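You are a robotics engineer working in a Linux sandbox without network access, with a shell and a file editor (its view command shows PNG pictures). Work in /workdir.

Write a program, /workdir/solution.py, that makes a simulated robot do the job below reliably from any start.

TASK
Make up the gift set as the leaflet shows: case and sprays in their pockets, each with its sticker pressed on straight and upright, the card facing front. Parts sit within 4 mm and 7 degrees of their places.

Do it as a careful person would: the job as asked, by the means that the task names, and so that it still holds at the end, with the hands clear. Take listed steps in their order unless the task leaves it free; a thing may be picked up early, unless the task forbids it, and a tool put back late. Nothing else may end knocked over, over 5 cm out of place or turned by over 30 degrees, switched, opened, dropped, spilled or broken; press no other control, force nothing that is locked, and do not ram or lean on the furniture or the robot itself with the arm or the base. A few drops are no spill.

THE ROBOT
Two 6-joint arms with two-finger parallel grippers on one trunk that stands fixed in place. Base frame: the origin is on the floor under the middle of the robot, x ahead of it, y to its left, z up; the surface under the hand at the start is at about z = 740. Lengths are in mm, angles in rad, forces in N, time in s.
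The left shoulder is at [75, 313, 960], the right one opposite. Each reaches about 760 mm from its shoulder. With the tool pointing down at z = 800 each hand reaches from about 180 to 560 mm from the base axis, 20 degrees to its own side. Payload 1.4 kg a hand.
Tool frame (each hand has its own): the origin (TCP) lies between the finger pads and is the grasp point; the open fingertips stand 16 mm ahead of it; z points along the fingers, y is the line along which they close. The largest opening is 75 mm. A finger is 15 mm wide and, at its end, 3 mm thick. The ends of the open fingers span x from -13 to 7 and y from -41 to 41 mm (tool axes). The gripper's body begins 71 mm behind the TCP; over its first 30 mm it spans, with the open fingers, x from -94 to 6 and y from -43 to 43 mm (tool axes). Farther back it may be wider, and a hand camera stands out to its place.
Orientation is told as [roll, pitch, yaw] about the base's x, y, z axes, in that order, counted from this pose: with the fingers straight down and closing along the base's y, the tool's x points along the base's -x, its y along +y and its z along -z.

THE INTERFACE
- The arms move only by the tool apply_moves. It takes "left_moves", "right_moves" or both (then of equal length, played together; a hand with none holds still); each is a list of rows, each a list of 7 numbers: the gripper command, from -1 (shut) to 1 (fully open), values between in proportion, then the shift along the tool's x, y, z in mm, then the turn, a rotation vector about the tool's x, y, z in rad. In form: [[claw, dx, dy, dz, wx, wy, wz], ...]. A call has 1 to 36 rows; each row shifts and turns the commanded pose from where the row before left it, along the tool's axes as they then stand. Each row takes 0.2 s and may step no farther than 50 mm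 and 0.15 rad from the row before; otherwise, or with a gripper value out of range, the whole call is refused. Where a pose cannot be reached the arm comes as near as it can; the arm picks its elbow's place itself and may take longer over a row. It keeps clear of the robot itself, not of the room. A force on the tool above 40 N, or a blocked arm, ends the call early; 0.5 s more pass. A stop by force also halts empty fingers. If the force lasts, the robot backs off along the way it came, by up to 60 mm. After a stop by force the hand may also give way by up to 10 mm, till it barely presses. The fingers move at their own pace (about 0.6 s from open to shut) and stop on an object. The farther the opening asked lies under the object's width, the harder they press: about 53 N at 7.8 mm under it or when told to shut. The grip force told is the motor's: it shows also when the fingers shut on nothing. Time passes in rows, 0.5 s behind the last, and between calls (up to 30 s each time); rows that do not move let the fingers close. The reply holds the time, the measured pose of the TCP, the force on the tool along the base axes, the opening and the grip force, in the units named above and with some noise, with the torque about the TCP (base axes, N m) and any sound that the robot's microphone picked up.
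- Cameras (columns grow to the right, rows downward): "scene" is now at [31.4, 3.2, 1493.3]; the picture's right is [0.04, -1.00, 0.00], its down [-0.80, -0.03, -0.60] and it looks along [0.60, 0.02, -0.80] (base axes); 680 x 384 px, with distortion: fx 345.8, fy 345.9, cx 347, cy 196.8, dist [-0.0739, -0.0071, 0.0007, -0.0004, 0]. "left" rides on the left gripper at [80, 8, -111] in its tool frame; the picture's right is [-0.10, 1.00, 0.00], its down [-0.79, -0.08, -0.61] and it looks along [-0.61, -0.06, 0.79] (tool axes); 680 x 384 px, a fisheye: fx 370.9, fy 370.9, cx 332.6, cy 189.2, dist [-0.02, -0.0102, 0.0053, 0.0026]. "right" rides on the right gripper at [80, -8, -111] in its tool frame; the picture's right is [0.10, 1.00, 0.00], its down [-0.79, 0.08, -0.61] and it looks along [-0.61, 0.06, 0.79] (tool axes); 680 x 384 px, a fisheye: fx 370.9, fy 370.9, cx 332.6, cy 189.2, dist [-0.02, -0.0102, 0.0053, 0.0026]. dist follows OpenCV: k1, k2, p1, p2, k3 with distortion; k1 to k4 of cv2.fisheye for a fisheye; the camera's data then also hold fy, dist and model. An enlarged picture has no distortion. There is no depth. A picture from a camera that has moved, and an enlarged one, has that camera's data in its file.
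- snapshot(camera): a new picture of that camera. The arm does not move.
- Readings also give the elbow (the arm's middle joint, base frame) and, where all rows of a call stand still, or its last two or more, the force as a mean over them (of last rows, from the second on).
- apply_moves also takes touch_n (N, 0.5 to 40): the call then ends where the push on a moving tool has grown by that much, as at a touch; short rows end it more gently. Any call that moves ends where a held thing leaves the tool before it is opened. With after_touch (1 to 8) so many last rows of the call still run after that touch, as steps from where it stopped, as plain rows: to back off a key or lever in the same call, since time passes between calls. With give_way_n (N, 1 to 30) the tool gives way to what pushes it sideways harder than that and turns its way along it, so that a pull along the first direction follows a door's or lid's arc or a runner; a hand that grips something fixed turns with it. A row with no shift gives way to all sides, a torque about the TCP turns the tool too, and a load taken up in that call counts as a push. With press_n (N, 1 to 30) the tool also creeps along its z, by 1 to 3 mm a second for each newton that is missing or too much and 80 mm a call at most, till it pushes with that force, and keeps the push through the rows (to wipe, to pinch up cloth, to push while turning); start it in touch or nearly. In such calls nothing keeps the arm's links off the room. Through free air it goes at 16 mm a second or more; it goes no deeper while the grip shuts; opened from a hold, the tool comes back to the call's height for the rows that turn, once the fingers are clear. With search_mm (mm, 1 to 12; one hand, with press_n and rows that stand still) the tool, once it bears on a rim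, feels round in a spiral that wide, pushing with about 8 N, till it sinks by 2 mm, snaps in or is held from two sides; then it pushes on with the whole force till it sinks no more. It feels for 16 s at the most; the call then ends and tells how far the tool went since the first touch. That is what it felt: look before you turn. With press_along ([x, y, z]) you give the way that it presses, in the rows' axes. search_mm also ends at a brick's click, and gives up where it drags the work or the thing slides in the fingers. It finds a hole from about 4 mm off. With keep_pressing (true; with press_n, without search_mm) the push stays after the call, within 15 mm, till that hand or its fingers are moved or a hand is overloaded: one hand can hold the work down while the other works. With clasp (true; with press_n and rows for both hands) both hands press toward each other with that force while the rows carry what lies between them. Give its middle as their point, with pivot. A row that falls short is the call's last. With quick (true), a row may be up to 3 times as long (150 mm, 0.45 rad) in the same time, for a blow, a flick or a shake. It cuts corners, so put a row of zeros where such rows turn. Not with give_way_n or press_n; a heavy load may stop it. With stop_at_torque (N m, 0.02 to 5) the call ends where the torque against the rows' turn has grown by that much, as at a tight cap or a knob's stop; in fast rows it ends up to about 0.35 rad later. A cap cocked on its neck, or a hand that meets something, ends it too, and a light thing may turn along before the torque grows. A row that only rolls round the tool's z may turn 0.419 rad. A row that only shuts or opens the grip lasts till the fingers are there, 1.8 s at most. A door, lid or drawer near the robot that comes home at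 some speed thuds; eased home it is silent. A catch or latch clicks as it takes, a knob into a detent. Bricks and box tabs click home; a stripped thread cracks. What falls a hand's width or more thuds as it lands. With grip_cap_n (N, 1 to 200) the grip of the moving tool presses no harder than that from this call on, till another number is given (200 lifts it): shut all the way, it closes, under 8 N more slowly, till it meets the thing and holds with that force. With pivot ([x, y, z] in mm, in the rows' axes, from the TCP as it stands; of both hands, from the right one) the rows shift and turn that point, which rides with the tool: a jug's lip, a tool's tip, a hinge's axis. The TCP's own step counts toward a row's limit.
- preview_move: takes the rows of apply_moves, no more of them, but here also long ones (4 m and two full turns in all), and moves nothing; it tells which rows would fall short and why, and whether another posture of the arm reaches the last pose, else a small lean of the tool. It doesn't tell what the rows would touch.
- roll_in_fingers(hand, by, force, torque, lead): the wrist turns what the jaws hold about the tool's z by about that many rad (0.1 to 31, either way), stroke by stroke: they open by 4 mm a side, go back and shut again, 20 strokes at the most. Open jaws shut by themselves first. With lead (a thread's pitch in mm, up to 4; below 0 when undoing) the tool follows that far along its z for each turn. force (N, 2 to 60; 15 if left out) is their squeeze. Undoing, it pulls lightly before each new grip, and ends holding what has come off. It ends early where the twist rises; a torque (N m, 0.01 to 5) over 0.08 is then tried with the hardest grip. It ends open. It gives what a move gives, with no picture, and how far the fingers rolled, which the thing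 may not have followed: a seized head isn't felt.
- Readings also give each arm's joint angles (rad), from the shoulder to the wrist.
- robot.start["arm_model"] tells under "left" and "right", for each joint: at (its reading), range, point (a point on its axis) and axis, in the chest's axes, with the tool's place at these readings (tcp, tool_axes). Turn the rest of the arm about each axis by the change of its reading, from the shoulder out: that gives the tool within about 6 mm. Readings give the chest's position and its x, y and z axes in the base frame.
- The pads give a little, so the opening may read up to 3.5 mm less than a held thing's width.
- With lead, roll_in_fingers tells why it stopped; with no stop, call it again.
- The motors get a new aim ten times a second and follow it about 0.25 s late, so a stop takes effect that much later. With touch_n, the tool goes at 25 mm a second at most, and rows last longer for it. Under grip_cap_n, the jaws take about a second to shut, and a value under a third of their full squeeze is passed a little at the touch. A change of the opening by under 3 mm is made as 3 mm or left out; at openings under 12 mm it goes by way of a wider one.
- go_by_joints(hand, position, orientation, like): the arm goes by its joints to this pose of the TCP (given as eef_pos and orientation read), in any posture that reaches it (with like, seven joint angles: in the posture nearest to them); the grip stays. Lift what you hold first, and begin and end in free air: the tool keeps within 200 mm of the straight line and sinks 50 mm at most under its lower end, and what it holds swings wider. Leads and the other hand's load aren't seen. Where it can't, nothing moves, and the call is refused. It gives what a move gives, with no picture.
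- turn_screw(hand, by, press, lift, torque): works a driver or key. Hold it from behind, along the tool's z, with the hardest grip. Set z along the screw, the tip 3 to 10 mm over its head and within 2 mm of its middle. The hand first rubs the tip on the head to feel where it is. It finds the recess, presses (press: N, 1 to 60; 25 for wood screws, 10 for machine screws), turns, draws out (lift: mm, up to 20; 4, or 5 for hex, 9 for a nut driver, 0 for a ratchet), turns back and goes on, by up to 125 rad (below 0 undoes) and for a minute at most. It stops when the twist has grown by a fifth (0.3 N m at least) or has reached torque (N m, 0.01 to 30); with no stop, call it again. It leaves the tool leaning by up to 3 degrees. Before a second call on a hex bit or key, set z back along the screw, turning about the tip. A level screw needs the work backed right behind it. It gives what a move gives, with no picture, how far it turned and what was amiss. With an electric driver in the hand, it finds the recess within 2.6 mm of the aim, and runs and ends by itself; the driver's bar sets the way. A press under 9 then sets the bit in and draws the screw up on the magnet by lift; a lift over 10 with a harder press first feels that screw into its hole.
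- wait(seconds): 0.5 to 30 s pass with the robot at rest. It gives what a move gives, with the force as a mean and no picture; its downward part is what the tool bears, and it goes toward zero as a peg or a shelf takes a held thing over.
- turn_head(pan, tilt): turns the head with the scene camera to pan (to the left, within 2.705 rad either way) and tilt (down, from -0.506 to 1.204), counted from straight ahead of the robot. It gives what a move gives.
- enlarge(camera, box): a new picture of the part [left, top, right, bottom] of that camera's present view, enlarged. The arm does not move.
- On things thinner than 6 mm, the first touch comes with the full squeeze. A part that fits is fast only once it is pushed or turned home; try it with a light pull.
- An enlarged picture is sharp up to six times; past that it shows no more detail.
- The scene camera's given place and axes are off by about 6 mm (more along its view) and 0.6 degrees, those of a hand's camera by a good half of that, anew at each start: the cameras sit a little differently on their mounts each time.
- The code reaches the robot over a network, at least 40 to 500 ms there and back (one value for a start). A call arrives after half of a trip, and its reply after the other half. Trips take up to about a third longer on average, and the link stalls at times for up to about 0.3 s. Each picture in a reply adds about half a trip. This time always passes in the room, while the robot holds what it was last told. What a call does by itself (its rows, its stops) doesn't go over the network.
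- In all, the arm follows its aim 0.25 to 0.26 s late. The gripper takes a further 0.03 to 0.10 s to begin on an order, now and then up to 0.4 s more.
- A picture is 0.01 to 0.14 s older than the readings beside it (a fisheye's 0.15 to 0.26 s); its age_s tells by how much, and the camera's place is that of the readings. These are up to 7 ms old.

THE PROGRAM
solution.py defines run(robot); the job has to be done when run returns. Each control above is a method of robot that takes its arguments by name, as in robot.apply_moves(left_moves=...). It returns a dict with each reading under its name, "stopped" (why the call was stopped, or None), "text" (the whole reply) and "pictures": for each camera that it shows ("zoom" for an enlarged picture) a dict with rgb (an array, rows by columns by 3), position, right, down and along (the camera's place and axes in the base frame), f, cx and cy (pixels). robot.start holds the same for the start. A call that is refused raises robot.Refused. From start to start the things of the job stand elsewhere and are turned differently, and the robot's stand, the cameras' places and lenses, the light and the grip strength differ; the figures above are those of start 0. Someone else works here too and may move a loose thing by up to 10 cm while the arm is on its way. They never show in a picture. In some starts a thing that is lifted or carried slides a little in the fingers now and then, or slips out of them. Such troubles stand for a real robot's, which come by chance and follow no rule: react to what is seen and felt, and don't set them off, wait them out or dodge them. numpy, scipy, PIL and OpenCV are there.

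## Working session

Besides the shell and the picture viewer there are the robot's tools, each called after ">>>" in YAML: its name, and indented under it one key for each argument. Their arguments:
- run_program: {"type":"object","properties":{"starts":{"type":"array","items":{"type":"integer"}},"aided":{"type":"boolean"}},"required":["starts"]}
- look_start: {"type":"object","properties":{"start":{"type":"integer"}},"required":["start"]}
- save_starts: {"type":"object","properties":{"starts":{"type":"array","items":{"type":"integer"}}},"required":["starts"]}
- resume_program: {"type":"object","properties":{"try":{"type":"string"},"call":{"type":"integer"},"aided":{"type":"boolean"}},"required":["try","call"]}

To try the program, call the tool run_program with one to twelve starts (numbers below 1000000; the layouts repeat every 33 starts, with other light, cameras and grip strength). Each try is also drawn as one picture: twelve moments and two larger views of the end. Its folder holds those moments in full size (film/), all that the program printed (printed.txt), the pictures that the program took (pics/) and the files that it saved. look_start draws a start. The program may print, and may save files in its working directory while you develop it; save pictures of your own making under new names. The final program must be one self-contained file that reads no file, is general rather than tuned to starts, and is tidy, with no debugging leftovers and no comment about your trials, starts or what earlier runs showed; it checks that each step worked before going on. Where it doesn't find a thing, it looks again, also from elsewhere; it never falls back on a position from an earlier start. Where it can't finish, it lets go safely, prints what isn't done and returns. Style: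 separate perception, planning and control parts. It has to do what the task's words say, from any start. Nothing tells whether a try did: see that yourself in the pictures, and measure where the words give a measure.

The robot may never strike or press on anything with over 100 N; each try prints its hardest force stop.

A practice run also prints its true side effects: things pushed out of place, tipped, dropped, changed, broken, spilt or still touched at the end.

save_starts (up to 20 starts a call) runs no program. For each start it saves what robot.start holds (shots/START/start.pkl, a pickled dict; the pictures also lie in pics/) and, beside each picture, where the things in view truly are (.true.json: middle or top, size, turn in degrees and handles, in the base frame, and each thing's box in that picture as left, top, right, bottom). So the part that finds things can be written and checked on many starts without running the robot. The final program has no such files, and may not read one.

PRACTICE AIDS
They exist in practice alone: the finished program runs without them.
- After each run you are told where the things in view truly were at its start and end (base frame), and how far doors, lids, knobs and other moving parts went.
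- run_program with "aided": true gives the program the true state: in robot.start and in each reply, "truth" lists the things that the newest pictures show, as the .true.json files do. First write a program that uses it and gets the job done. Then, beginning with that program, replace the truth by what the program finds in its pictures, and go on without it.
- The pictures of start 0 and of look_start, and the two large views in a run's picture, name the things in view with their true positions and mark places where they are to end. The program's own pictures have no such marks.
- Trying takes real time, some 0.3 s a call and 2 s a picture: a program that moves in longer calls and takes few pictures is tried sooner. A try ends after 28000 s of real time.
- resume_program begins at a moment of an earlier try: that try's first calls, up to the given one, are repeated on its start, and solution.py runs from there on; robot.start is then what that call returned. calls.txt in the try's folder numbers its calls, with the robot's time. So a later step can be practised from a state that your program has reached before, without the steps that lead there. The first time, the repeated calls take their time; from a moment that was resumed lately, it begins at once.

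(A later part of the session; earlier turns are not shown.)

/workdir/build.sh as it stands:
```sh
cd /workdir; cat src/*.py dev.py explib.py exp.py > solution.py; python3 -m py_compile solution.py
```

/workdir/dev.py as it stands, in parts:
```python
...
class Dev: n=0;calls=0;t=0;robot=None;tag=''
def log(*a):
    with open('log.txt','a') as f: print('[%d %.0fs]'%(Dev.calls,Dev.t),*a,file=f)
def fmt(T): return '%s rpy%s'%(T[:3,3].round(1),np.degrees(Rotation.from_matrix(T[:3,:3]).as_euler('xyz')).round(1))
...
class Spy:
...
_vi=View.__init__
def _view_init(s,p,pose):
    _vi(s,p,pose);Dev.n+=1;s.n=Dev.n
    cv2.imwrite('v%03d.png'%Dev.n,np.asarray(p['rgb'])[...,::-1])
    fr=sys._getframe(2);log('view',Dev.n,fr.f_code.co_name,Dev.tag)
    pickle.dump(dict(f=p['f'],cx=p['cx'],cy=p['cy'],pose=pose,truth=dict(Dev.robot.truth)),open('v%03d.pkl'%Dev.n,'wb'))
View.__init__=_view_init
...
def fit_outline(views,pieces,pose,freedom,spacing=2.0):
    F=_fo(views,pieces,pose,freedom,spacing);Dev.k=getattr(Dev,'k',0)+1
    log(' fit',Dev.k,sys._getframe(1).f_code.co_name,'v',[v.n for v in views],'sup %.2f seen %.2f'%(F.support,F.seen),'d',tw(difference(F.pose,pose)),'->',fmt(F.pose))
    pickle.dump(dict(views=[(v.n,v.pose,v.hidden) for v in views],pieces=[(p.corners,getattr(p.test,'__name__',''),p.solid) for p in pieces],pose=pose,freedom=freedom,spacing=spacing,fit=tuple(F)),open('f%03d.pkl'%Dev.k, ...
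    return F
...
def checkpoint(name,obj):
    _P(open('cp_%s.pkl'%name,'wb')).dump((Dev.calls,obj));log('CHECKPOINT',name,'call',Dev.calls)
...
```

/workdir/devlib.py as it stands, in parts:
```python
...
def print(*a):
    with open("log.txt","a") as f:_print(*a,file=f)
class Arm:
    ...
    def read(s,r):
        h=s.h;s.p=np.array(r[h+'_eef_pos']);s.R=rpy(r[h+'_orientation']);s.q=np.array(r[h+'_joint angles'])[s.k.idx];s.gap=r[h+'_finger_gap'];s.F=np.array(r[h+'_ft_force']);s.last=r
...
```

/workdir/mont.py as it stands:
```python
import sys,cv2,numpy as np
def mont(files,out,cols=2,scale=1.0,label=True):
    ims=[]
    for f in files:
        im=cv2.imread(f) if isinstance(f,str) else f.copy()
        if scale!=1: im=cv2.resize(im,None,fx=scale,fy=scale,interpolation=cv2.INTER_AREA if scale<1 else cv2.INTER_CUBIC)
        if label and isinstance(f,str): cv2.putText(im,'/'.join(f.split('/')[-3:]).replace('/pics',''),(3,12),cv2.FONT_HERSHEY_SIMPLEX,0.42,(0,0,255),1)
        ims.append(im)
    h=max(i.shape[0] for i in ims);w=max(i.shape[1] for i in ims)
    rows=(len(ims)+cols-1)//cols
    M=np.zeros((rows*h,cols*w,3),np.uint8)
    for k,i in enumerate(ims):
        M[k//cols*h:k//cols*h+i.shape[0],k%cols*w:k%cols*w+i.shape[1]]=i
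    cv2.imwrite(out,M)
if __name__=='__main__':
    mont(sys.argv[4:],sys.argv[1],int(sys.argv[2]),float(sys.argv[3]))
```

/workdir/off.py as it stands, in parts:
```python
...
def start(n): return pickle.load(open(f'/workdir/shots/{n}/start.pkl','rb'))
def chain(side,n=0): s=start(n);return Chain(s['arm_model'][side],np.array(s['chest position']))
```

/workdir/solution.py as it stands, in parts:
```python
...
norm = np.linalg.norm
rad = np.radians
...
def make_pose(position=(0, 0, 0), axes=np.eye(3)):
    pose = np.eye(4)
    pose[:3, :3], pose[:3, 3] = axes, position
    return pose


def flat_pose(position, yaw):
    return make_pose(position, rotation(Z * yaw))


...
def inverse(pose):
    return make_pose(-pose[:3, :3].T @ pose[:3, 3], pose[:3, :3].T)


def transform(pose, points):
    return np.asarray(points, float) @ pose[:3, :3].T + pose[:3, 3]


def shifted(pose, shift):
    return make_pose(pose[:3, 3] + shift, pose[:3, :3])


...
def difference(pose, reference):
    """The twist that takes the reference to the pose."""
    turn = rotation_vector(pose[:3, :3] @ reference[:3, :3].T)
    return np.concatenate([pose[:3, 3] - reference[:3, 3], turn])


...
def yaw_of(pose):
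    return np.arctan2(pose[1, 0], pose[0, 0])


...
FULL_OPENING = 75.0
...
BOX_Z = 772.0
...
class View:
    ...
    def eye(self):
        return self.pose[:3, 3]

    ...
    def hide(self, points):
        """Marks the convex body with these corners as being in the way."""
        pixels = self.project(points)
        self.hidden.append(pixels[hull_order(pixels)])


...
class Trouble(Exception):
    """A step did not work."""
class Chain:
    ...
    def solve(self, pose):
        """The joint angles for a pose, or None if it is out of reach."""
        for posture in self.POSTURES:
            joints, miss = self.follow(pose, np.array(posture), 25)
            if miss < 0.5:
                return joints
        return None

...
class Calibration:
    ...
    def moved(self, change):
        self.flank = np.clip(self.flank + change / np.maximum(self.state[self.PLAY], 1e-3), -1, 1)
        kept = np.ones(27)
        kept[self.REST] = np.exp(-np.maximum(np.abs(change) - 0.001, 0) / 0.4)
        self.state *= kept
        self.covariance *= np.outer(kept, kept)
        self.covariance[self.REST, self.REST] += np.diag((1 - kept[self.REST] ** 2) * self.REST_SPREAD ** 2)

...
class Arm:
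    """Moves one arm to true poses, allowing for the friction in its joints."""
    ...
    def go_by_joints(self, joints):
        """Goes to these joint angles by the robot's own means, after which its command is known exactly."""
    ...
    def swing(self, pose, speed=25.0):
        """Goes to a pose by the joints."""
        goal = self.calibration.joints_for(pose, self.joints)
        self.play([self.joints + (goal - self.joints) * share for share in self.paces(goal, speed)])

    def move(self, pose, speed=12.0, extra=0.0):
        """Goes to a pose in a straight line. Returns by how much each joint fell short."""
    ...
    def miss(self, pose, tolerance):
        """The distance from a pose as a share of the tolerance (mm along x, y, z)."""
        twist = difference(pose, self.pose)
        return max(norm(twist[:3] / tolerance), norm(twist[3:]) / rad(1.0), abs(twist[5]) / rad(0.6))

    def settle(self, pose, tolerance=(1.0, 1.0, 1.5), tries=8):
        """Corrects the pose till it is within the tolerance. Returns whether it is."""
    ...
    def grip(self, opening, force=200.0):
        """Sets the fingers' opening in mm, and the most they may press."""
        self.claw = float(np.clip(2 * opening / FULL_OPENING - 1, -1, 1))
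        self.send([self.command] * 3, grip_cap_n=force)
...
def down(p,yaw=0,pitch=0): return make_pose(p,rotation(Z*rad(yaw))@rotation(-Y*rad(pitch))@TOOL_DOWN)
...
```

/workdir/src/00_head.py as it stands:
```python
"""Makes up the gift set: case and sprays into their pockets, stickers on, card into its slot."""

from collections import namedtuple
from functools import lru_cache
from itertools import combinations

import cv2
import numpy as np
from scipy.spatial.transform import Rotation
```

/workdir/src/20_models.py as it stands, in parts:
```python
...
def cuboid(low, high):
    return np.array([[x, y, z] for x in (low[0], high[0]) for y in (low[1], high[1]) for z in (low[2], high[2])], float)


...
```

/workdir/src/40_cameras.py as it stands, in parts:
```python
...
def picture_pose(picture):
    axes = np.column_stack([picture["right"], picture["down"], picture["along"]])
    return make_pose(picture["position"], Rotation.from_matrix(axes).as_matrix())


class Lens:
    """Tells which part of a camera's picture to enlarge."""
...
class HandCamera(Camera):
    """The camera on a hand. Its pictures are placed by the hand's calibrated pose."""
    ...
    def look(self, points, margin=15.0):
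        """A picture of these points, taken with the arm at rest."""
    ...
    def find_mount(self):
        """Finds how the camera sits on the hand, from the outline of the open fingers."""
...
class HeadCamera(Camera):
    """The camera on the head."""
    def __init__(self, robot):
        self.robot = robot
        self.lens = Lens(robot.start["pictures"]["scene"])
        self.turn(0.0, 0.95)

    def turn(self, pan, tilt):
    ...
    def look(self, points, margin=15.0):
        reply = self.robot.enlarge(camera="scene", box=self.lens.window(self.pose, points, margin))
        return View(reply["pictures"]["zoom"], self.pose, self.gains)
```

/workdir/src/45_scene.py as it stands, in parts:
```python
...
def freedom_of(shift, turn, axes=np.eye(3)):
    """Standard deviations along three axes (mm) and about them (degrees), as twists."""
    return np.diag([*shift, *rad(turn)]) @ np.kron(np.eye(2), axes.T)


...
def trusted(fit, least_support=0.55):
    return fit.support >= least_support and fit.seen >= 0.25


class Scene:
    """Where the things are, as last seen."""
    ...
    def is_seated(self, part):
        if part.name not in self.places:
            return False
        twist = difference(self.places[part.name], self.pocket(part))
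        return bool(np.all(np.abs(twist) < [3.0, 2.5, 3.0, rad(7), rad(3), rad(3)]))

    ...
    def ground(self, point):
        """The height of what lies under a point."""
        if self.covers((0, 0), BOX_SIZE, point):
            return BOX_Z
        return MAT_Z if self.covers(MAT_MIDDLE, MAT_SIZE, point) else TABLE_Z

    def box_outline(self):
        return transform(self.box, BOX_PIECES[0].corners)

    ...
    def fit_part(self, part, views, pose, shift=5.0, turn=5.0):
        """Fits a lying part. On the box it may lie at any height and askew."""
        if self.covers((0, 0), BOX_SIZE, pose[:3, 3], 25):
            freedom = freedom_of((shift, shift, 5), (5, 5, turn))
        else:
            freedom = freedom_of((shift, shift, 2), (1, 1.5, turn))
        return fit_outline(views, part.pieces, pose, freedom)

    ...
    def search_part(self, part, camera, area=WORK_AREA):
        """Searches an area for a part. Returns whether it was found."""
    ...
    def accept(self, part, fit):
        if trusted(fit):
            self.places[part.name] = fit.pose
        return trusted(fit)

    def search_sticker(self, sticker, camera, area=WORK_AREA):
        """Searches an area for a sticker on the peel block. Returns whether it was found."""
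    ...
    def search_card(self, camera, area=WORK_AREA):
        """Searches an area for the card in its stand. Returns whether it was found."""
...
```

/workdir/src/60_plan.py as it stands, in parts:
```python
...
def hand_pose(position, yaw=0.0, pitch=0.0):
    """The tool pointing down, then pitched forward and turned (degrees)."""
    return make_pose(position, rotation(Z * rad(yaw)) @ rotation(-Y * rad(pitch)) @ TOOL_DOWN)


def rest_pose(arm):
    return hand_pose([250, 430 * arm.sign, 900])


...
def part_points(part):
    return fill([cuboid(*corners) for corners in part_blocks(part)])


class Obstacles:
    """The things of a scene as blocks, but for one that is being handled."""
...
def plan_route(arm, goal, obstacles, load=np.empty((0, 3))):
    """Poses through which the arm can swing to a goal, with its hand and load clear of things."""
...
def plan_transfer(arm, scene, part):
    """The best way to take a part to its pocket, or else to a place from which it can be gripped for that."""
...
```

```bash
cd /workdir && cat > src/70_job.py <<'E'
# ---------------------------------------------------------------------------
# Control: the two hands at work
# ---------------------------------------------------------------------------

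class Workplace:
    """The arms, the cameras and the scene, with the moves that all steps use."""

    def __init__(self, robot):
        self.left, self.right = Arm(robot, "left"), Arm(robot, "right")
        self.cameras = {arm: HandCamera(robot, arm) for arm in (self.left, self.right)}
        self.head = HeadCamera(robot)
        self.scene = Scene(self.head)

    def prepare(self):
        """Clears the view, finds the things and calibrates both hands on the box."""
        for arm, camera in self.cameras.items():
            arm.go_by_joints(arm.chain.solve(rest_pose(arm)))
            arm.grip(FULL_OPENING)
            if not camera.find_mount():
                arm.swing(shifted(rest_pose(arm), [60, -60 * arm.sign, -30]))
                camera.find_mount()
        self.find_box()
        for part in PARTS:
            self.scene.search_part(part, self.head)
        for sticker in STICKERS:
            self.scene.search_sticker(sticker, self.head)
        self.scene.search_card(self.head)
        for arm in self.cameras:
            self.calibrate(arm)
            self.rest(arm)

    def find_box(self):
        for pan, tilt in [(0.0, 0.95), (0.3, 0.85), (-0.3, 0.85), (0.0, 1.1)]:
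            self.head.turn(pan, tilt)
            if self.scene.find_box():
                return
        raise Trouble("the gift box was not found")

    def calibrate(self, arm):
        sightings = 0
        for x, y, z, yaw, pitch in [(-100, 55, 128, -20, 5), (-60, 35, 98, 0, 25), (-90, 0, 130, 25, 15), (-80, 60, 140, -50, 20)]:
            self.travel(arm, self.scene.box @ hand_pose([x, y * arm.sign, z], yaw * arm.sign, pitch))
            sightings += self.sight_box(arm)
            if sightings == 3:
                break
        if not sightings:
            raise Trouble(f"the {arm.side} hand's camera does not see the gift box")

    def sight_box(self, arm):
        camera = self.cameras[arm]
        return self.scene.sight_box(camera, camera.look(self.scene.box_outline(), 10))

    def other(self, arm):
        return self.right if arm is self.left else self.left

    def travel(self, arm, goal, but=None, load=np.empty((0, 3)), speed=25.0):
        """Swings an arm to a pose on a clear way."""
        for pose in plan_route(arm, goal, Obstacles(self.scene, but, self.other(arm)), load):
            arm.swing(pose, speed)

    def rest(self, arm):
        if norm(arm.pose[:3, 3] - rest_pose(arm)[:3, 3]) > 30:
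            self.travel(arm, rest_pose(arm))

    def back_off(self, arm, distance=45.0):
        """Draws a hand back along its fingers."""
        arm.move(arm.pose @ make_pose([0, 0, -distance]))

    def search(self, search, what, viewpoints):
        """Runs a search with the head's camera, and then with a hand's from several places."""
        for arm in self.cameras:
            self.rest(arm)
        if search(self.head):
            return
        for x, y in viewpoints:
            arm = self.left if y >= 0 else self.right
            middle = transform(self.scene.box, [x, y, 0])
            self.rest(self.other(arm))
            self.travel(arm, hand_pose([min(middle[0] - 40, 450), middle[1], 930], 0, 15))
            if search(self.cameras[arm], middle + cuboid((-130, -130, 0), (130, 130, 0))):
                return
        raise Trouble(f"the {what} was not found")


class PartStep:
    """Puts a part into its pocket with the left hand."""

    def __init__(self, workplace, part):
        self.workplace, self.part = workplace, part
        self.scene, self.arm = workplace.scene, workplace.left
        self.camera = workplace.cameras[self.arm]
        self.held = self.origin = None

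    @property
    def place(self):
        return self.scene.places[self.part.name]

    def do(self):
        trouble = Trouble(f"the {self.part.name} does not go into its pocket")
        for _ in range(8):
            if self.part.name not in self.scene.places:
                self.workplace.search(partial(self.scene.search_part, self.part), self.part.name,
                                      [(0, 280), (0, 0), (0, 420), (-150, 200)])
            if self.scene.is_seated(self.part):
                return
            try:
                transfer = self.approach()
                self.pick(transfer)
                self.put(transfer.goal)
                self.check(transfer)
            except Trouble as error:
                trouble = error
                self.recover()
        if not self.scene.is_seated(self.part):
            raise trouble

    def refit(self):
        """Looks at the lying part again. Returns whether it is where it was thought to be."""
        before = self.place
        view = self.camera.look(self.scene.outline(self.part), 12)
        if not self.scene.accept(self.part, self.scene.fit_part(self.part, [view], before)):
            area = before[:3, 3] + cuboid((-150, -150, 0), (150, 150, 0))
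            if not self.scene.search_part(self.part, self.camera, area):
                raise Trouble(f"the {self.part.name} is no longer where it was")
        twist = difference(self.place, before)
        return norm(twist[:3]) < 12 and norm(twist[3:]) < rad(8)

    def approach(self):
        """Brings the open fingers around the part, following it if it is moved. Returns the plan."""
        for _ in range(4):
            transfer = plan_transfer(self.arm, self.scene, self.part)
            self.workplace.travel(self.arm, self.place @ transfer.grasp @ HOVER)
            self.arm.grip(transfer.opening)
            if not self.refit():
                continue
            self.arm.move(self.place @ transfer.grasp @ CLOSE_BY)
            if self.refit():
                self.arm.move(self.place @ transfer.grasp, 8.0)
                if self.arm.settle(self.place @ transfer.grasp, (2.5, 2.0, 1.5), 4) or \
                        self.arm.miss(self.place @ transfer.grasp, (4.0, 3.0, 3.0)) < 1.5:
                    return transfer
            self.workplace.back_off(self.arm)
        raise Trouble(f"the fingers do not get around the {self.part.name}")

    def is_gripped(self):
        return abs(self.arm.gap - self.part.size[1] + 1) < 4

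    def pick(self, transfer):
        self.arm.grip(0)
        if not self.is_gripped():
            raise Trouble(f"the fingers missed the {self.part.name}")
        self.origin = self.arm.pose
        self.held = inverse(transfer.grasp)
        self.held[[0, 2], 3] = (inverse(self.arm.pose) @ self.place)[[0, 2], 3]
        del self.scene.places[self.part.name]
        self.arm.move(shifted(self.arm.pose, [0, 0, 40]), 8.0)
        self.look_at_load()

    def look_at_load(self, with_box=False):
        """Finds how the part sits in the fingers now, and, over the box, how the hand stands."""
        outline = self.scene.outline(self.part, self.arm.pose @ self.held)
        view = self.camera.look(outline, 45 if with_box else 15)
        hidden = list(view.hidden)
        if with_box:
            view.hide(outline)
            self.scene.sight_box(self.camera, view)
            view.hidden = hidden
        for shift, turn in [(3.0, 4.0), (10.0, 15.0)]:
            freedom = freedom_of((shift, 0.7, shift), (0.7, turn, 0.7), self.arm.pose[:3, :3])
            fit = fit_outline([view], self.part.pieces, self.arm.pose @ self.held, freedom)
            if trusted(fit, 0.5) and self.is_gripped():
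                self.held = inverse(self.arm.pose) @ fit.pose
                return
        raise Trouble(f"the {self.part.name} is not seen in the fingers")

    def tool_for(self, goal, height):
        return shifted(goal, [0, 0, height]) @ inverse(self.held)

    def put(self, goal):
        """Sets the part down, and lets go once it is all the way down."""
        in_box = self.scene.ground(goal[:3, 3]) == BOX_Z
        rim = self.part.depth if in_box else 0.0
        load = transform(self.held, part_points(self.part))
        self.workplace.travel(self.arm, self.tool_for(goal, rim + 28), self.part, load, 18.0)
        for _ in range(4):
            self.look_at_load(in_box)
            self.arm.move(self.tool_for(goal, rim + 8), 8.0)
            self.look_at_load(in_box)
            if in_box:
                self.arm.move(self.tool_for(goal, rim + 4), 5.0)
                self.arm.settle(self.tool_for(goal, rim + 4), (1.0, 1.0, 3.0))
            self.arm.move(self.tool_for(goal, -4), 4.0)
            if self.arm.pose[2, 3] - self.tool_for(goal, 0)[2, 3] < 3.5:
                self.scene.places[self.part.name] = goal
                self.let_go()
                return
            self.arm.move(self.tool_for(goal, rim + 20), 8.0)
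        raise Trouble(f"the {self.part.name} does not go down")

    def let_go(self):
        self.arm.grip(self.part.size[1] + 12)
        self.held = None
        self.workplace.back_off(self.arm, 30)

    def check(self, transfer):
        """Looks at the part where it was put."""
        self.arm.move(transfer.goal @ transfer.grasp @ HOVER)
        self.arm.grip(FULL_OPENING)
        if self.scene.is_seated(self.part):
            self.workplace.sight_box(self.arm)
        self.refit()

    def recover(self):
        """Takes a part that is still held back to where it came from, and frees the hand."""
        if self.held is not None and self.is_gripped():
            load = transform(self.held, part_points(self.part))
            self.arm.move(shifted(self.arm.pose, [0, 0, 20]))
            self.workplace.travel(self.arm, shifted(self.origin, [0, 0, 40]), self.part, load, 18.0)
            self.arm.move(self.origin, 5.0)
        self.let_go()
        self.scene.places.pop(self.part.name, None)
E
sed -i 's/^from functools import lru_cache/from functools import lru_cache, partial/' src/00_head.py
python3 - <<'E'
s=open('/workdir/src/40_cameras.py').read()
s=s.replace('''        self.lens = Lens(robot.start["pictures"]["scene"])
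        self.turn(0.0, 0.95)
''','''        self.lens = Lens(robot.start["pictures"]["scene"])
        self.pose = picture_pose(robot.start["pictures"]["scene"])
''')
open('/workdir/src/40_cameras.py','w').write(s)
s=open('/workdir/dev.py').read()
s=s.replace("def _view_init(s,p,pose):\n    _vi(s,p,pose);","def _view_init(s,p,pose,gains=None):\n    _vi(s,p,pose,gains);").replace("pose=pose,truth=","pose=pose,gains=gains,truth=")
s=s.replace("    log(' fit',Dev.k,sys._getframe(1).f_code.co_name,","    if sys._getframe(2).f_code.co_name=='<genexpr>': Dev.k-=1;return F\n    log(' fit',Dev.k,sys._getframe(1).f_code.co_name,")
s=s.replace("fr=sys._getframe(2);log('view',Dev.n,fr.f_code.co_name,Dev.tag)","")
s+='''
_ti=Trouble.__init__
def _t_init(s,*a): _ti(s,*a);log('TROUBLE',*a)
Trouble.__init__=_t_init
def tpose(name):
    t=[v for k,v in Dev.robot.truth.items() if name in k]
    if not t: return np.eye(4),0
    t=t[0];return flat_pose(t['centre'],rad(t['yaw']+90))@make_pose([0,7.5*('spray' in t['name']),0]),t['tilt']
def vs(W,name,pose):
    """believed pose against truth, both in the box frame"""
    if not Dev.robot.truth: return ''
    B=tpose('gift box')[0] if any('gift box' in k for k in Dev.robot.truth) else make_pose([500,265+tpose('navy')[0][1,3],760])
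    T,tilt=tpose(name);T=inverse(shifted(B,[0,0,12]))@T;P=inverse(W.scene.box)@pose
    return 'TRUE %s yaw %.0f tilt %s | believed %s'%(T[:3,3].round(1),np.degrees(yaw_of(T)),tilt,fmt(P))
def trace(cls,name,after=None):
    f=getattr(cls,name)
    def g(s,*a,**k):
        log('>',cls.__name__,name);r=f(s,*a,**k)
        if after: log('  ',name,after(s,r))
        return r
    setattr(cls,name,g)
_key=lambda s:s.part.name.split()[0]+(' mask' if s.part is CASE else ' pocket')
trace(PartStep,'refit',lambda s,r:vs(s,_key(s),s.place))
trace(PartStep,'look_at_load',lambda s,r:vs(s,_key(s),s.arm.pose@s.held)+' held '+fmt(s.held))
trace(PartStep,'approach',lambda s,r:fmt(r.grasp)+' goal '+fmt(r.goal))
for n in('put','let_go','recover'): trace(PartStep,n)
'''
open('/workdir/dev.py','w').write(s)
s=open('/workdir/showf.py').read()
open('/workdir/showf.py','w').write(s)
E
cat > exp.py <<'E'
def run(robot):
    robot=Spy(robot);W=Workplace(robot);W.prepare();checkpoint('prepared',W)
    for p in PARTS:
        try: PartStep(W,p).do()
        except Trouble as e: print('FAILED',e)
    W.rest(W.left);checkpoint('parts',W)
E
echo 'cd /workdir; cat src/*.py dev.py exp.py > solution.py; python3 -m py_compile solution.py' > build.sh; sh build.sh
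```

```text
(no output)
```

>>> run_program:
  starts: [5]
  aided: true

```text
start 5: the program ran to its end; ended at 428 s after 257 calls; force stops 0; side effects: none; picture: runs/025_start5/film.png
truly, at the start (base frame, mm): yellow mask case middle [490.0, 142.0, 759.0], turned -88.0 degrees; pink pocket spray middle [503.0, 337.0, 765.0], turned 28.0 degrees; blue pocket spray middle [496.0, 219.0, 765.0], turned -86.0 degrees; navy sticker middle [556.0, -310.0, 814.0], turned -90.0 degrees; green sticker middle [543.0, -370.0, 814.0], turned -90.0 degrees; orange sticker middle [543.0, -250.0, 814.0], turned -90.0 degrees; yellow greeting card middle [628.0, 240.0, 811.0], turned -90.0 degrees; pen pot middle [-15.0, 580.0, 799.0], turned 180.0 degrees; sticker peel block middle [572.0, -310.0, 781.0], turned -90.0 degrees
truly, at the end (base frame, mm): yellow mask case middle [488.0, -44.0, 774.0], turned -90.0 degrees; pink pocket spray middle [487.0, 29.0, 777.0], turned -91.0 degrees; blue pocket spray middle [487.0, -135.0, 777.0], turned -90.0 degrees; navy sticker middle [556.0, -310.0, 814.0], turned -90.0 degrees; green sticker middle [543.0, -370.0, 814.0], turned -90.0 degrees; orange sticker middle [543.0, -250.0, 814.0], turned -90.0 degrees; yellow greeting card middle [627.0, 240.0, 811.0], turned -90.0 degrees; pen pot middle [-15.0, 580.0, 799.0], turned 180.0 degrees; sticker peel block middle [572.0, -310.0, 781.0], turned -90.0 degrees; marker pen middle [-70.0, 710.0, 759.0], turned -172.0 degrees
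FAILED the blue spray lies where it cannot be gripped
FAILED the pink spray lies where it cannot be gripped
```

```bash
cd /workdir && grep -v '^\S* \S* >' runs/025_start5/log.txt | cut -c1-210 | sed -n 10,110p
```

```text
[25 9s]  fit 10 fit_standing_card v [18] sup 0.93 seen 0.60 d [4.6 3.2 0.1] [ 0.  -2.4  0.3]deg -> [638.6 247.2 750.1] rpy[ 0.  -2.4  0.3]
[27 27s]  fit 11 fit_landmark v [19] sup 0.99 seen 0.79 d [-11.3 -16.6   0.8] [-1.6 -0.  -1.9]deg -> [499.7 -55.  772.8] rpy[-1.6 -0.  -1.7]
[29 30s]  fit 12 fit_landmark v [20] sup 0.85 seen 0.94 d [0.1 1.2 1. ] [ 0.3 -0.1  0.1]deg -> [511.2 -37.2 773. ] rpy[ 0.3 -0.1  0.4]
[31 32s]  fit 13 fit_landmark v [21] sup 0.99 seen 0.94 d [ 1.3 -0.6 -0.7] [-0.1  0.  -0. ]deg -> [512.3 -39.  771.3] rpy[-0.1  0.   0.2]
[34 44s]  fit 14 fit_landmark v [22] sup 0.96 seen 0.76 d [-2.2 10.6 14.9] [ 2.1 -3.1 -0.5]deg -> [508.9 -27.8 786.9] rpy[ 2.1 -3.1 -0.3]
[36 47s]  fit 15 fit_landmark v [23] sup 0.89 seen 0.91 d [ 1.3 -1.4  0.2] [ 0.  -1.6 -0.6]deg -> [512.3 -39.8 772.2] rpy[ 0.  -1.6 -0.3]
[38 50s]  fit 16 fit_landmark v [24] sup 0.99 seen 0.92 d [0.6 1.6 0.1] [ 0.3 -0.1 -0.1]deg -> [511.6 -36.8 772.1] rpy[ 0.3 -0.1  0.2]
[39 56s] CHECKPOINT prepared call 39
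[39 56s] TROUBLE the yellow case does not go into its pocket
[42 66s]  fit 17 fit_part v [25] sup 0.98 seen 1.00 d [-1.2  0.9  0.3] [ 0.2  0.4 -0. ]deg -> [498.9 149.7 759.2] rpy[0.3 0.  2.3]
[42 66s]    refit TRUE [-10. 187. -13.] yaw 2 tilt 0 | believed [-11.3 188.2 -12.8] rpy[0.3 0.  2. ]
[44 68s]  fit 18 fit_part v [26] sup 0.96 seen 1.00 d [-0.9 -1.5 -0.5] [-0.  -0.   0.2]deg -> [498.  148.2 758.7] rpy[ 0.3 -0.   2.5]
[44 68s]    refit TRUE [-10. 187. -13.] yaw 2 tilt 0 | believed [-12.2 186.7 -13.3] rpy[ 0.3 -0.   2.2]
[45 71s]    approach [-4.2  0.  18.1] rpy[180.  25. 180.] goal [499.  -38.5 774. ] rpy[0.  0.  0.3]
[48 75s]  fit 19 look_at_load v [27] sup 0.95 seen 0.83 d [ 0.8 -0.   0.5] [0.2 0.2 0.1]deg -> [497.3 148.3 798.5] rpy[0.3 0.1 2.4]
[48 75s]    look_at_load TRUE [-11. 187.  26.] yaw 2 tilt 0 | believed [-12.9 186.8  26.5] rpy[0.3 0.1 2.1] held [ 5.1 -0.1 17.7] rpy[-179.8  -25.2  179.9]
[50 79s]  fit 20 fit_landmark v [28] sup 0.92 seen 0.57 d [-0.1  0.2  0.3] [-0. -0.  0.]deg -> [510.9 -38.2 772.3] rpy[-0.  -0.   0.3]
[50 79s]  fit 21 look_at_load v [28] sup 0.93 seen 0.82 d [ 0.4 -0.1 -0.5] [ 0.2 -0.2  0. ]deg -> [498.6 -39.6 809.9] rpy[0.4 0.1 0.4]
[50 79s]    look_at_load TRUE [-13.  -1.  39.] yaw 0 tilt 0 | believed [-12.5  -1.2  37.9] rpy[0.4 0.1 0.1] held [ 5.  -0.1 18.3] rpy[-179.6  -24.9  179.9]
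[52 82s]  fit 22 fit_landmark v [29] sup 0.94 seen 0.47 d [-1.6 -0.5 -1. ] [0.1 0.  0.2]deg -> [509.4 -38.9 771. ] rpy[0.1 0.  0.5]
[52 82s]  fit 23 look_at_load v [29] sup 0.89 seen 0.82 d [-0.  -0.   0.1] [-0.1 -0.1  0. ]deg -> [499.8 -37.7 788.9] rpy[-0.   0.2  0.2]
[52 82s]    look_at_load TRUE [-11.   1.  18.] yaw 0 tilt 0 | believed [-11.3   0.8  16.9] rpy[-0.   0.2 -0.1] held [ 4.9 -0.2 18.2] rpy[-179.6  -24.9  179.9]
[60 94s]  fit 24 fit_landmark v [30] sup 0.94 seen 0.78 d [ 0.1 -0.4  0.6] [-0.1  0.  -0.1]deg -> [511.2 -38.9 772.6] rpy[-0.1  0.   0.2]
[61 94s]  fit 25 fit_part v [31] sup 0.82 seen 1.00 d [ 2.5 -0.2 -0.1] [-0.2  1.4 -0.2]deg -> [501.6 -38.7 773.9] rpy[-0.2  1.4  0.1]
[61 94s]    refit TRUE [-11.   0.   2.] yaw 0 tilt 0 | believed [-9.5 -0.3  1.9] rpy[-0.2  1.4 -0.2]
[61 94s] TROUBLE the blue spray does not go into its pocket
[64 105s]  fit 26 fit_part v [32] sup 0.75 seen 1.00 d [-1.   0.1  0.8] [-0.9  1.1  0.3]deg -> [504.  234.2 765.6] rpy[0.5 0.9 4.7]
[64 105s]    refit TRUE [ -4.5 271.5  -7. ] yaw 4 tilt 0 | believed [ -5.7 272.6  -6.4] rpy[0.5 0.9 4.4]
[66 107s]  fit 27 fit_part v [33] sup 0.82 seen 1.00 d [-0.5  0.4  0.4] [-0.  -1.1 -0.1]deg -> [503.5 234.6 766. ] rpy[ 0.4 -0.1  4.6]
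[66 107s]    refit TRUE [ -4.5 271.5  -7. ] yaw 4 tilt 0 | believed [ -6.2 273.   -6. ] rpy[ 0.4 -0.1  4.3]
[67 110s]    approach [-22.1   0.   13.3] rpy[180.  45. 180.] goal [ 499.4 -120.5  777. ] rpy[0.  0.  0.3]
[70 114s]  fit 28 look_at_load v [34] sup 0.61 seen 0.64 d [ 0.2 -0.3  1.1] [ 0.2 -2.1 -0.4]deg -> [501.3 235.  804.3] rpy[ 0.6 -1.7  4.1]
[70 114s]    look_at_load TRUE [ -7.5 272.5  30. ] yaw 4 tilt 1 | believed [ -8.4 273.4  32.3] rpy[ 0.6 -1.7  3.9] held [-6.1 -0.3 23.2] rpy[ 179.6  -42.9 -179.4]
[73 122s]  fit 29 fit_landmark v [35] sup 0.75 seen 0.30 d [-0.4  0.1  1. ] [-0.   0.1  0.1]deg -> [510.6 -38.3 773. ] rpy[-0.   0.1  0.3]
[73 122s]  fit 30 look_at_load v [35] sup 0.71 seen 0.62 d [-0.1  1.  -2.7] [-0.4  4.1  1.3]deg -> [ 495.7 -119.6  810.2] rpy[-0.1  4.9  1.5]
[73 122s]    look_at_load TRUE [-16.  -81.5  40. ] yaw 0 tilt 3 | believed [-15.7 -81.1  38.2] rpy[-0.1  4.9  1.2] held [-4.3  0.6 25.2] rpy[-179.5  -47.   178.8]
[75 124s]  fit 31 fit_landmark v [36] sup 0.75 seen 0.22 d [-0.2  0.4  0.9] [-0.   0.   0.2]deg -> [510.8 -38.  772.9] rpy[-0.   0.   0.5]
[75 124s]  fit 32 look_at_load v [36] sup 0.78 seen 0.62 d [-0.1  0.1  0. ] [ 0.  -0.5  0.2]deg -> [ 495.5 -119.7  789. ] rpy[0.6 0.5 0.3]
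[75 124s]    look_at_load TRUE [-16.9 -81.5  18. ] yaw -1 tilt 1 | believed [-16.  -81.2  17. ] rpy[ 0.6  0.5 -0. ] held [-4.2  0.7 25.1] rpy[-179.3  -46.6  178.5]
[87 142s]  fit 33 fit_landmark v [37] sup 0.84 seen 0.63 d [ 0.7 -1.2  0.6] [-0.1 -0.   0. ]deg -> [511.7 -39.6 772.6] rpy[-0.1 -0.   0.3]
[88 142s]  fit 34 fit_part v [38] sup 0.55 seen 1.00 d [ 6.4 -0.6 -1.6] [ 0.4  2.2 -1.4]deg -> [ 505.8 -121.   775.4] rpy[ 0.4  2.2 -1.1]
[88 142s]    refit TRUE [-11.9 -82.5   5. ] yaw -1 tilt 0 | believed [ -5.6 -82.6   3.4] rpy[ 0.4  2.2 -1.4]
[91 151s]  fit 35 fit_part v [39] sup 0.61 seen 1.00 d [-6.7  0.  -0.7] [-0.7  1.5 -0. ]deg -> [ 499.1 -121.   774.7] rpy[-0.4  3.7 -1.2]
[91 151s]    refit TRUE [-11.9 -82.5   5. ] yaw -1 tilt 0 | believed [-12.3 -82.5   2.7] rpy[-0.4  3.7 -1.5]
[93 154s]  fit 36 fit_part v [40] sup 0.58 seen 1.00 d [-0.2 -0.   0.3] [ 0.3 -0.7  0.2]deg -> [ 499. -121.  775.] rpy[-0.  3. -1.]
[93 154s]    refit TRUE [-11.9 -82.5   5. ] yaw -1 tilt 0 | believed [-12.5 -82.5   3. ] rpy[-0.   3.  -1.3]
[95 158s]    approach [-22.1   0.   13.3] rpy[180.  45. 180.] goal [ 499.4 -120.5  777. ] rpy[0.  0.  0.3]
[98 162s]  fit 37 look_at_load v [41] sup 0.75 seen 0.65 d [ 0.5 -0.6  2.6] [-0.7 -3.2  0. ]deg -> [ 496.8 -118.5  810.3] rpy[ 0.2  0.6 -1.1]
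[98 162s]    look_at_load TRUE [-14.9 -79.5  38. ] yaw -1 tilt 1 | believed [-14.6 -80.   38.3] rpy[ 0.2  0.6 -1.3] held [-8.4 -0.5 23.3] rpy[179.4 -41.7 179.9]
[100 163s]  fit 38 fit_landmark v [42] sup 0.80 seen 0.28 d [-0.9  0.6 -0.2] [ 0.   0.1 -0.1]deg -> [510.2 -37.8 771.8] rpy[0.  0.1 0.1]
[100 163s]  fit 39 look_at_load v [42] sup 0.71 seen 0.64 d [ 0.1 -0.1 -0. ] [-0.2 -0.1 -0.1]deg -> [ 499.8 -121.3  821.2] rpy[-0.5 -0.4  0.4]
[100 163s]    look_at_load TRUE [-13.1 -81.5  50. ] yaw 1 tilt 0 | believed [-11.6 -82.8  49.2] rpy[-0.5 -0.4  0.1] held [-8.5 -0.6 23.4] rpy[ 179.1  -41.6 -179.9]
[102 166s]  fit 40 fit_landmark v [43] sup 0.79 seen 0.24 d [0.2 0.8 0.9] [-0.1 -0.1  0.1]deg -> [511.2 -37.6 772.9] rpy[-0.1 -0.1  0.3]
[102 166s]  fit 41 look_at_load v [43] sup 0.51 seen 0.65 d [ 0.8 -0.6 -3. ] [-0.6  3.4 -0.6]deg -> [ 498.6 -119.9  790.6] rpy[-0.3  3.6 -0.4]
[102 166s]    look_at_load TRUE [-15.  -79.5  22. ] yaw 0 tilt 1 | believed [-12.8 -81.5  18.6] rpy[-0.3  3.6 -0.6] held [-7.1 -1.2 26.2] rpy[ 177.9  -45.  -179. ]
[117 187s]  fit 42 fit_landmark v [44] sup 0.85 seen 0.63 d [ 0.4 -0.4  0.6] [ 0.  -0.1 -0.1]deg -> [511.4 -38.8 772.6] rpy[ 0.  -0.1  0.2]
[118 187s]  fit 43 fit_part v [45] sup 0.52 seen 1.00 d [ 0.7  0.2 -0.3] [0.3 4.1 0.1]deg -> [ 500.1 -120.3  776.7] rpy[0.3 4.1 0.4]
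[119 187s] TROUBLE the blue spray is no longer where it was
[124 199s]  fit 44 fit_part v [48] sup 0.71 seen 1.00 d [ 2.6 -0.7 -4.3] [ 0.6 -0.9  0.1]deg -> [ 504.7 -120.5  771.5] rpy[-2.5  4.9 -0.4]
[124 199s] TROUBLE the blue spray lies where it cannot be gripped
[129 207s]  fit 45 fit_part v [50] sup 0.72 seen 1.00 d [ 3.  -0.7 -4.8] [ 0.7 -0.7  0.3]deg -> [ 505.5 -120.6  770.5] rpy[-2.2  4.9 -0.4]
[129 207s] TROUBLE the blue spray lies where it cannot be gripped
[134 215s]  fit 46 fit_part v [52] sup 0.70 seen 1.00 d [ 3.8 -1.1 -6.2] [ 1.2 -1.2  0.1]deg -> [ 506.3 -120.9  769. ] rpy[-1.8  4.5 -0.3]
[134 215s] TROUBLE the blue spray lies where it cannot be gripped
[139 222s]  fit 47 fit_part v [54] sup 0.68 seen 1.00 d [ 1.5 -0.4 -1.9] [ 0.5 -0.4 -0.2]deg -> [ 502.4 -120.5  770.9] rpy[-1.9 -0.4  0.5]
[139 222s] TROUBLE the blue spray lies where it cannot be gripped
[144 230s]  fit 48 fit_part v [56] sup 0.72 seen 1.00 d [ 4.  -1.1 -6.4] [ 1.4 -1.1  0.1]deg -> [ 506.1 -120.8  769.4] rpy[-1.8  4.6 -0.4]
[144 230s] TROUBLE the blue spray lies where it cannot be gripped
[149 237s]  fit 49 fit_part v [58] sup 0.69 seen 1.00 d [ 3.8 -1.1 -6.2] [ 1.2 -1.2  0.1]deg -> [ 506.2 -120.8  769.1] rpy[-1.8  4.5 -0.3]
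[149 237s] TROUBLE the blue spray lies where it cannot be gripped
[151 244s] TROUBLE the pink spray does not go into its pocket
[155 254s]  fit 50 fit_part v [59] sup 0.59 seen 1.00 d [-1.5  2.7 -3.2] [2.3 0.7 1.6]deg -> [503.  342.9 763.8] rpy[  0.2  -0.4 117.7]
[155 254s]    refit TRUE [ -3.6 378.5  -7. ] yaw 118 tilt 0 | believed [ -6.2 381.3  -8.2] rpy[  0.2  -0.4 117.5]
[158 257s]  fit 51 fit_part v [60] sup 0.75 seen 1.00 d [-0.9 -0.1 -0. ] [-0.1 -0.2 -0.1]deg -> [502.  342.8 763.7] rpy[ -0.   -0.2 117.6]
[158 257s]    refit TRUE [ -3.6 378.5  -7. ] yaw 118 tilt 0 | believed [ -7.1 381.2  -8.3] rpy[ -0.   -0.2 117.4]
[159 260s]    approach [-16.7   0.   15.1] rpy[180.  10. 180.] goal [498.6  43.5 777. ] rpy[0.  0.  0.3]
[163 264s]  fit 52 look_at_load v [61] sup 0.77 seen 0.76 d [ 0.2 -0.1 -0. ] [ 0.6 -0.5 -0. ]deg -> [501.3 342.  803.1] rpy[ -0.1  -0.5 117.7]
[163 264s]    look_at_load TRUE [ -4.6 378.5  32. ] yaw 118 tilt 0 | believed [ -7.9 380.4  31.1] rpy[ -0.1  -0.5 117.4] held [-13.1  -0.1  17.5] rpy[ 179.3   -9.7 -180. ]
[165 270s]  fit 53 fit_landmark v [62] sup 0.95 seen 0.35 d [-0.5  0.1 -0.6] [ 0.1  0.1 -0.1]deg -> [510.6 -38.3 771.4] rpy[0.1 0.1 0.2]
[165 270s]  fit 54 look_at_load v [62] sup 0.66 seen 0.77 d [ 3.6 -0.2 -2. ] [0.1 0.4 0.6]deg -> [500.4  45.  814.5] rpy[0.3 1.1 1.1]
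[165 270s]    look_at_load TRUE [-14.   83.5  45. ] yaw 0 tilt 2 | believed [-10.2  83.5  42.5] rpy[0.3 1.1 0.8] held [-16.3  -0.4  19.9] rpy[179.5 -10.1 179.4]
[167 272s]  fit 55 fit_landmark v [63] sup 0.89 seen 0.30 d [-0.2  0.2  0.3] [-0.   0.  -0.1]deg -> [510.8 -38.2 772.3] rpy[-0.   0.   0.2]
[167 272s]  fit 56 look_at_load v [63] sup 0.78 seen 0.78 d [-2.7  0.1  0.4] [ 1.6 -1.6 -0.1]deg -> [495.5  44.2 792.7] rpy[ 2.2 -1.2  0.2]
[167 272s]    look_at_load TRUE [-15.9  82.5  23. ] yaw -1 tilt 1 | believed [-15.2  82.7  20.7] rpy[ 2.2 -1.2 -0. ] held [-13.7  -0.3  19. ] rpy[-178.9   -8.5  179.5]
[182 292s]  fit 57 fit_landmark v [64] sup 0.98 seen 0.78 d [-0.1  0.2 -0.4] [-0.  -0.  -0.2]deg -> [510.9 -38.2 771.6] rpy[-0.  -0.   0.1]
[183 292s]  fit 58 fit_part v [65] sup 0.72 seen 1.00 d [ 5.9  0.3 -5.3] [ 7.5  0.2 -0.6]deg -> [504.6  43.8 771.7] rpy[ 7.5  0.2 -0.3]
[183 292s]    refit TRUE [-12.9  82.5   5. ] yaw -1 tilt 0 | believed [-6.1 82.3 -0.3] rpy[ 7.5  0.2 -0.5]
[183 292s] TROUBLE the pink spray lies where it cannot be gripped
[188 302s]  fit 59 fit_part v [67] sup 0.77 seen 1.00 d [-0.1  0.3 -3.7] [ 0.4 -5.2 -0.2]deg -> [503.3  44.4 770.2] rpy[3.6 0.2 0. ]
[188 302s] TROUBLE the pink spray lies where it cannot be gripped
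[193 310s]  fit 60 fit_part v [69] sup 0.81 seen 1.00 d [ 2.4  0.2 -4.1] [-0.5 -1.   0.1]deg -> [506.   44.2 769.7] rpy[2.5 4.4 0.2]
[193 310s] TROUBLE the pink spray lies where it cannot be gripped
[198 317s]  fit 61 fit_part v [71] sup 0.77 seen 1.00 d [ 2.7  0.2 -4.4] [-0.8 -0.8  0.2]deg -> [505.6  44.3 770.3] rpy[3.  4.6 0.2]
[198 317s] TROUBLE the pink spray lies where it cannot be gripped
[203 324s]  fit 62 fit_part v [73] sup 0.80 seen 1.00 d [-0.6  0.2 -3.2] [ 0.4 -5.2 -0.4]deg -> [501.9  44.2 772.3] rpy[ 3.   0.4 -0.1]
[203 324s] TROUBLE the pink spray lies where it cannot be gripped
[208 331s]  fit 63 fit_part v [75] sup 0.78 seen 1.00 d [ 0.1  0.  -0.2] [ 0.2 -0.  -0.2]deg -> [496.   43.5 785.9] rpy[0.9 7.4 0.1]
[211 342s]  fit 64 fit_part v [76] sup 0.70 seen 1.00 d [  6.7   0.8 -10.9] [ 1.6 -4.3 -0.6]deg -> [502.8  44.3 775. ] rpy[ 2.5  3.1 -0.4]
[211 342s]    refit TRUE [-12.9  82.5   5. ] yaw -1 tilt 0 | believed [-7.9 82.8  3. ] rpy[ 2.5  3.1 -0.7]
[214 348s]  fit 65 fit_part v [77] sup 0.65 seen 1.00 d [ 2.5 -1.2 -6.1] [ 2.3 -3.8  0.3]deg -> [505.3  43.1 768.8] rpy[ 4.8 -0.7 -0.1]
[214 348s]    refit TRUE [-12.9  82.5   5. ] yaw -1 tilt 0 | believed [-5.4 81.5 -3.2] rpy[ 4.8 -0.7 -0.3]
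```

```bash
cd /workdir && python3 showf.py 025 4 .7 28,30,31,32,41,34,44,54,55,56,58,59
```

```text
(no output)
```

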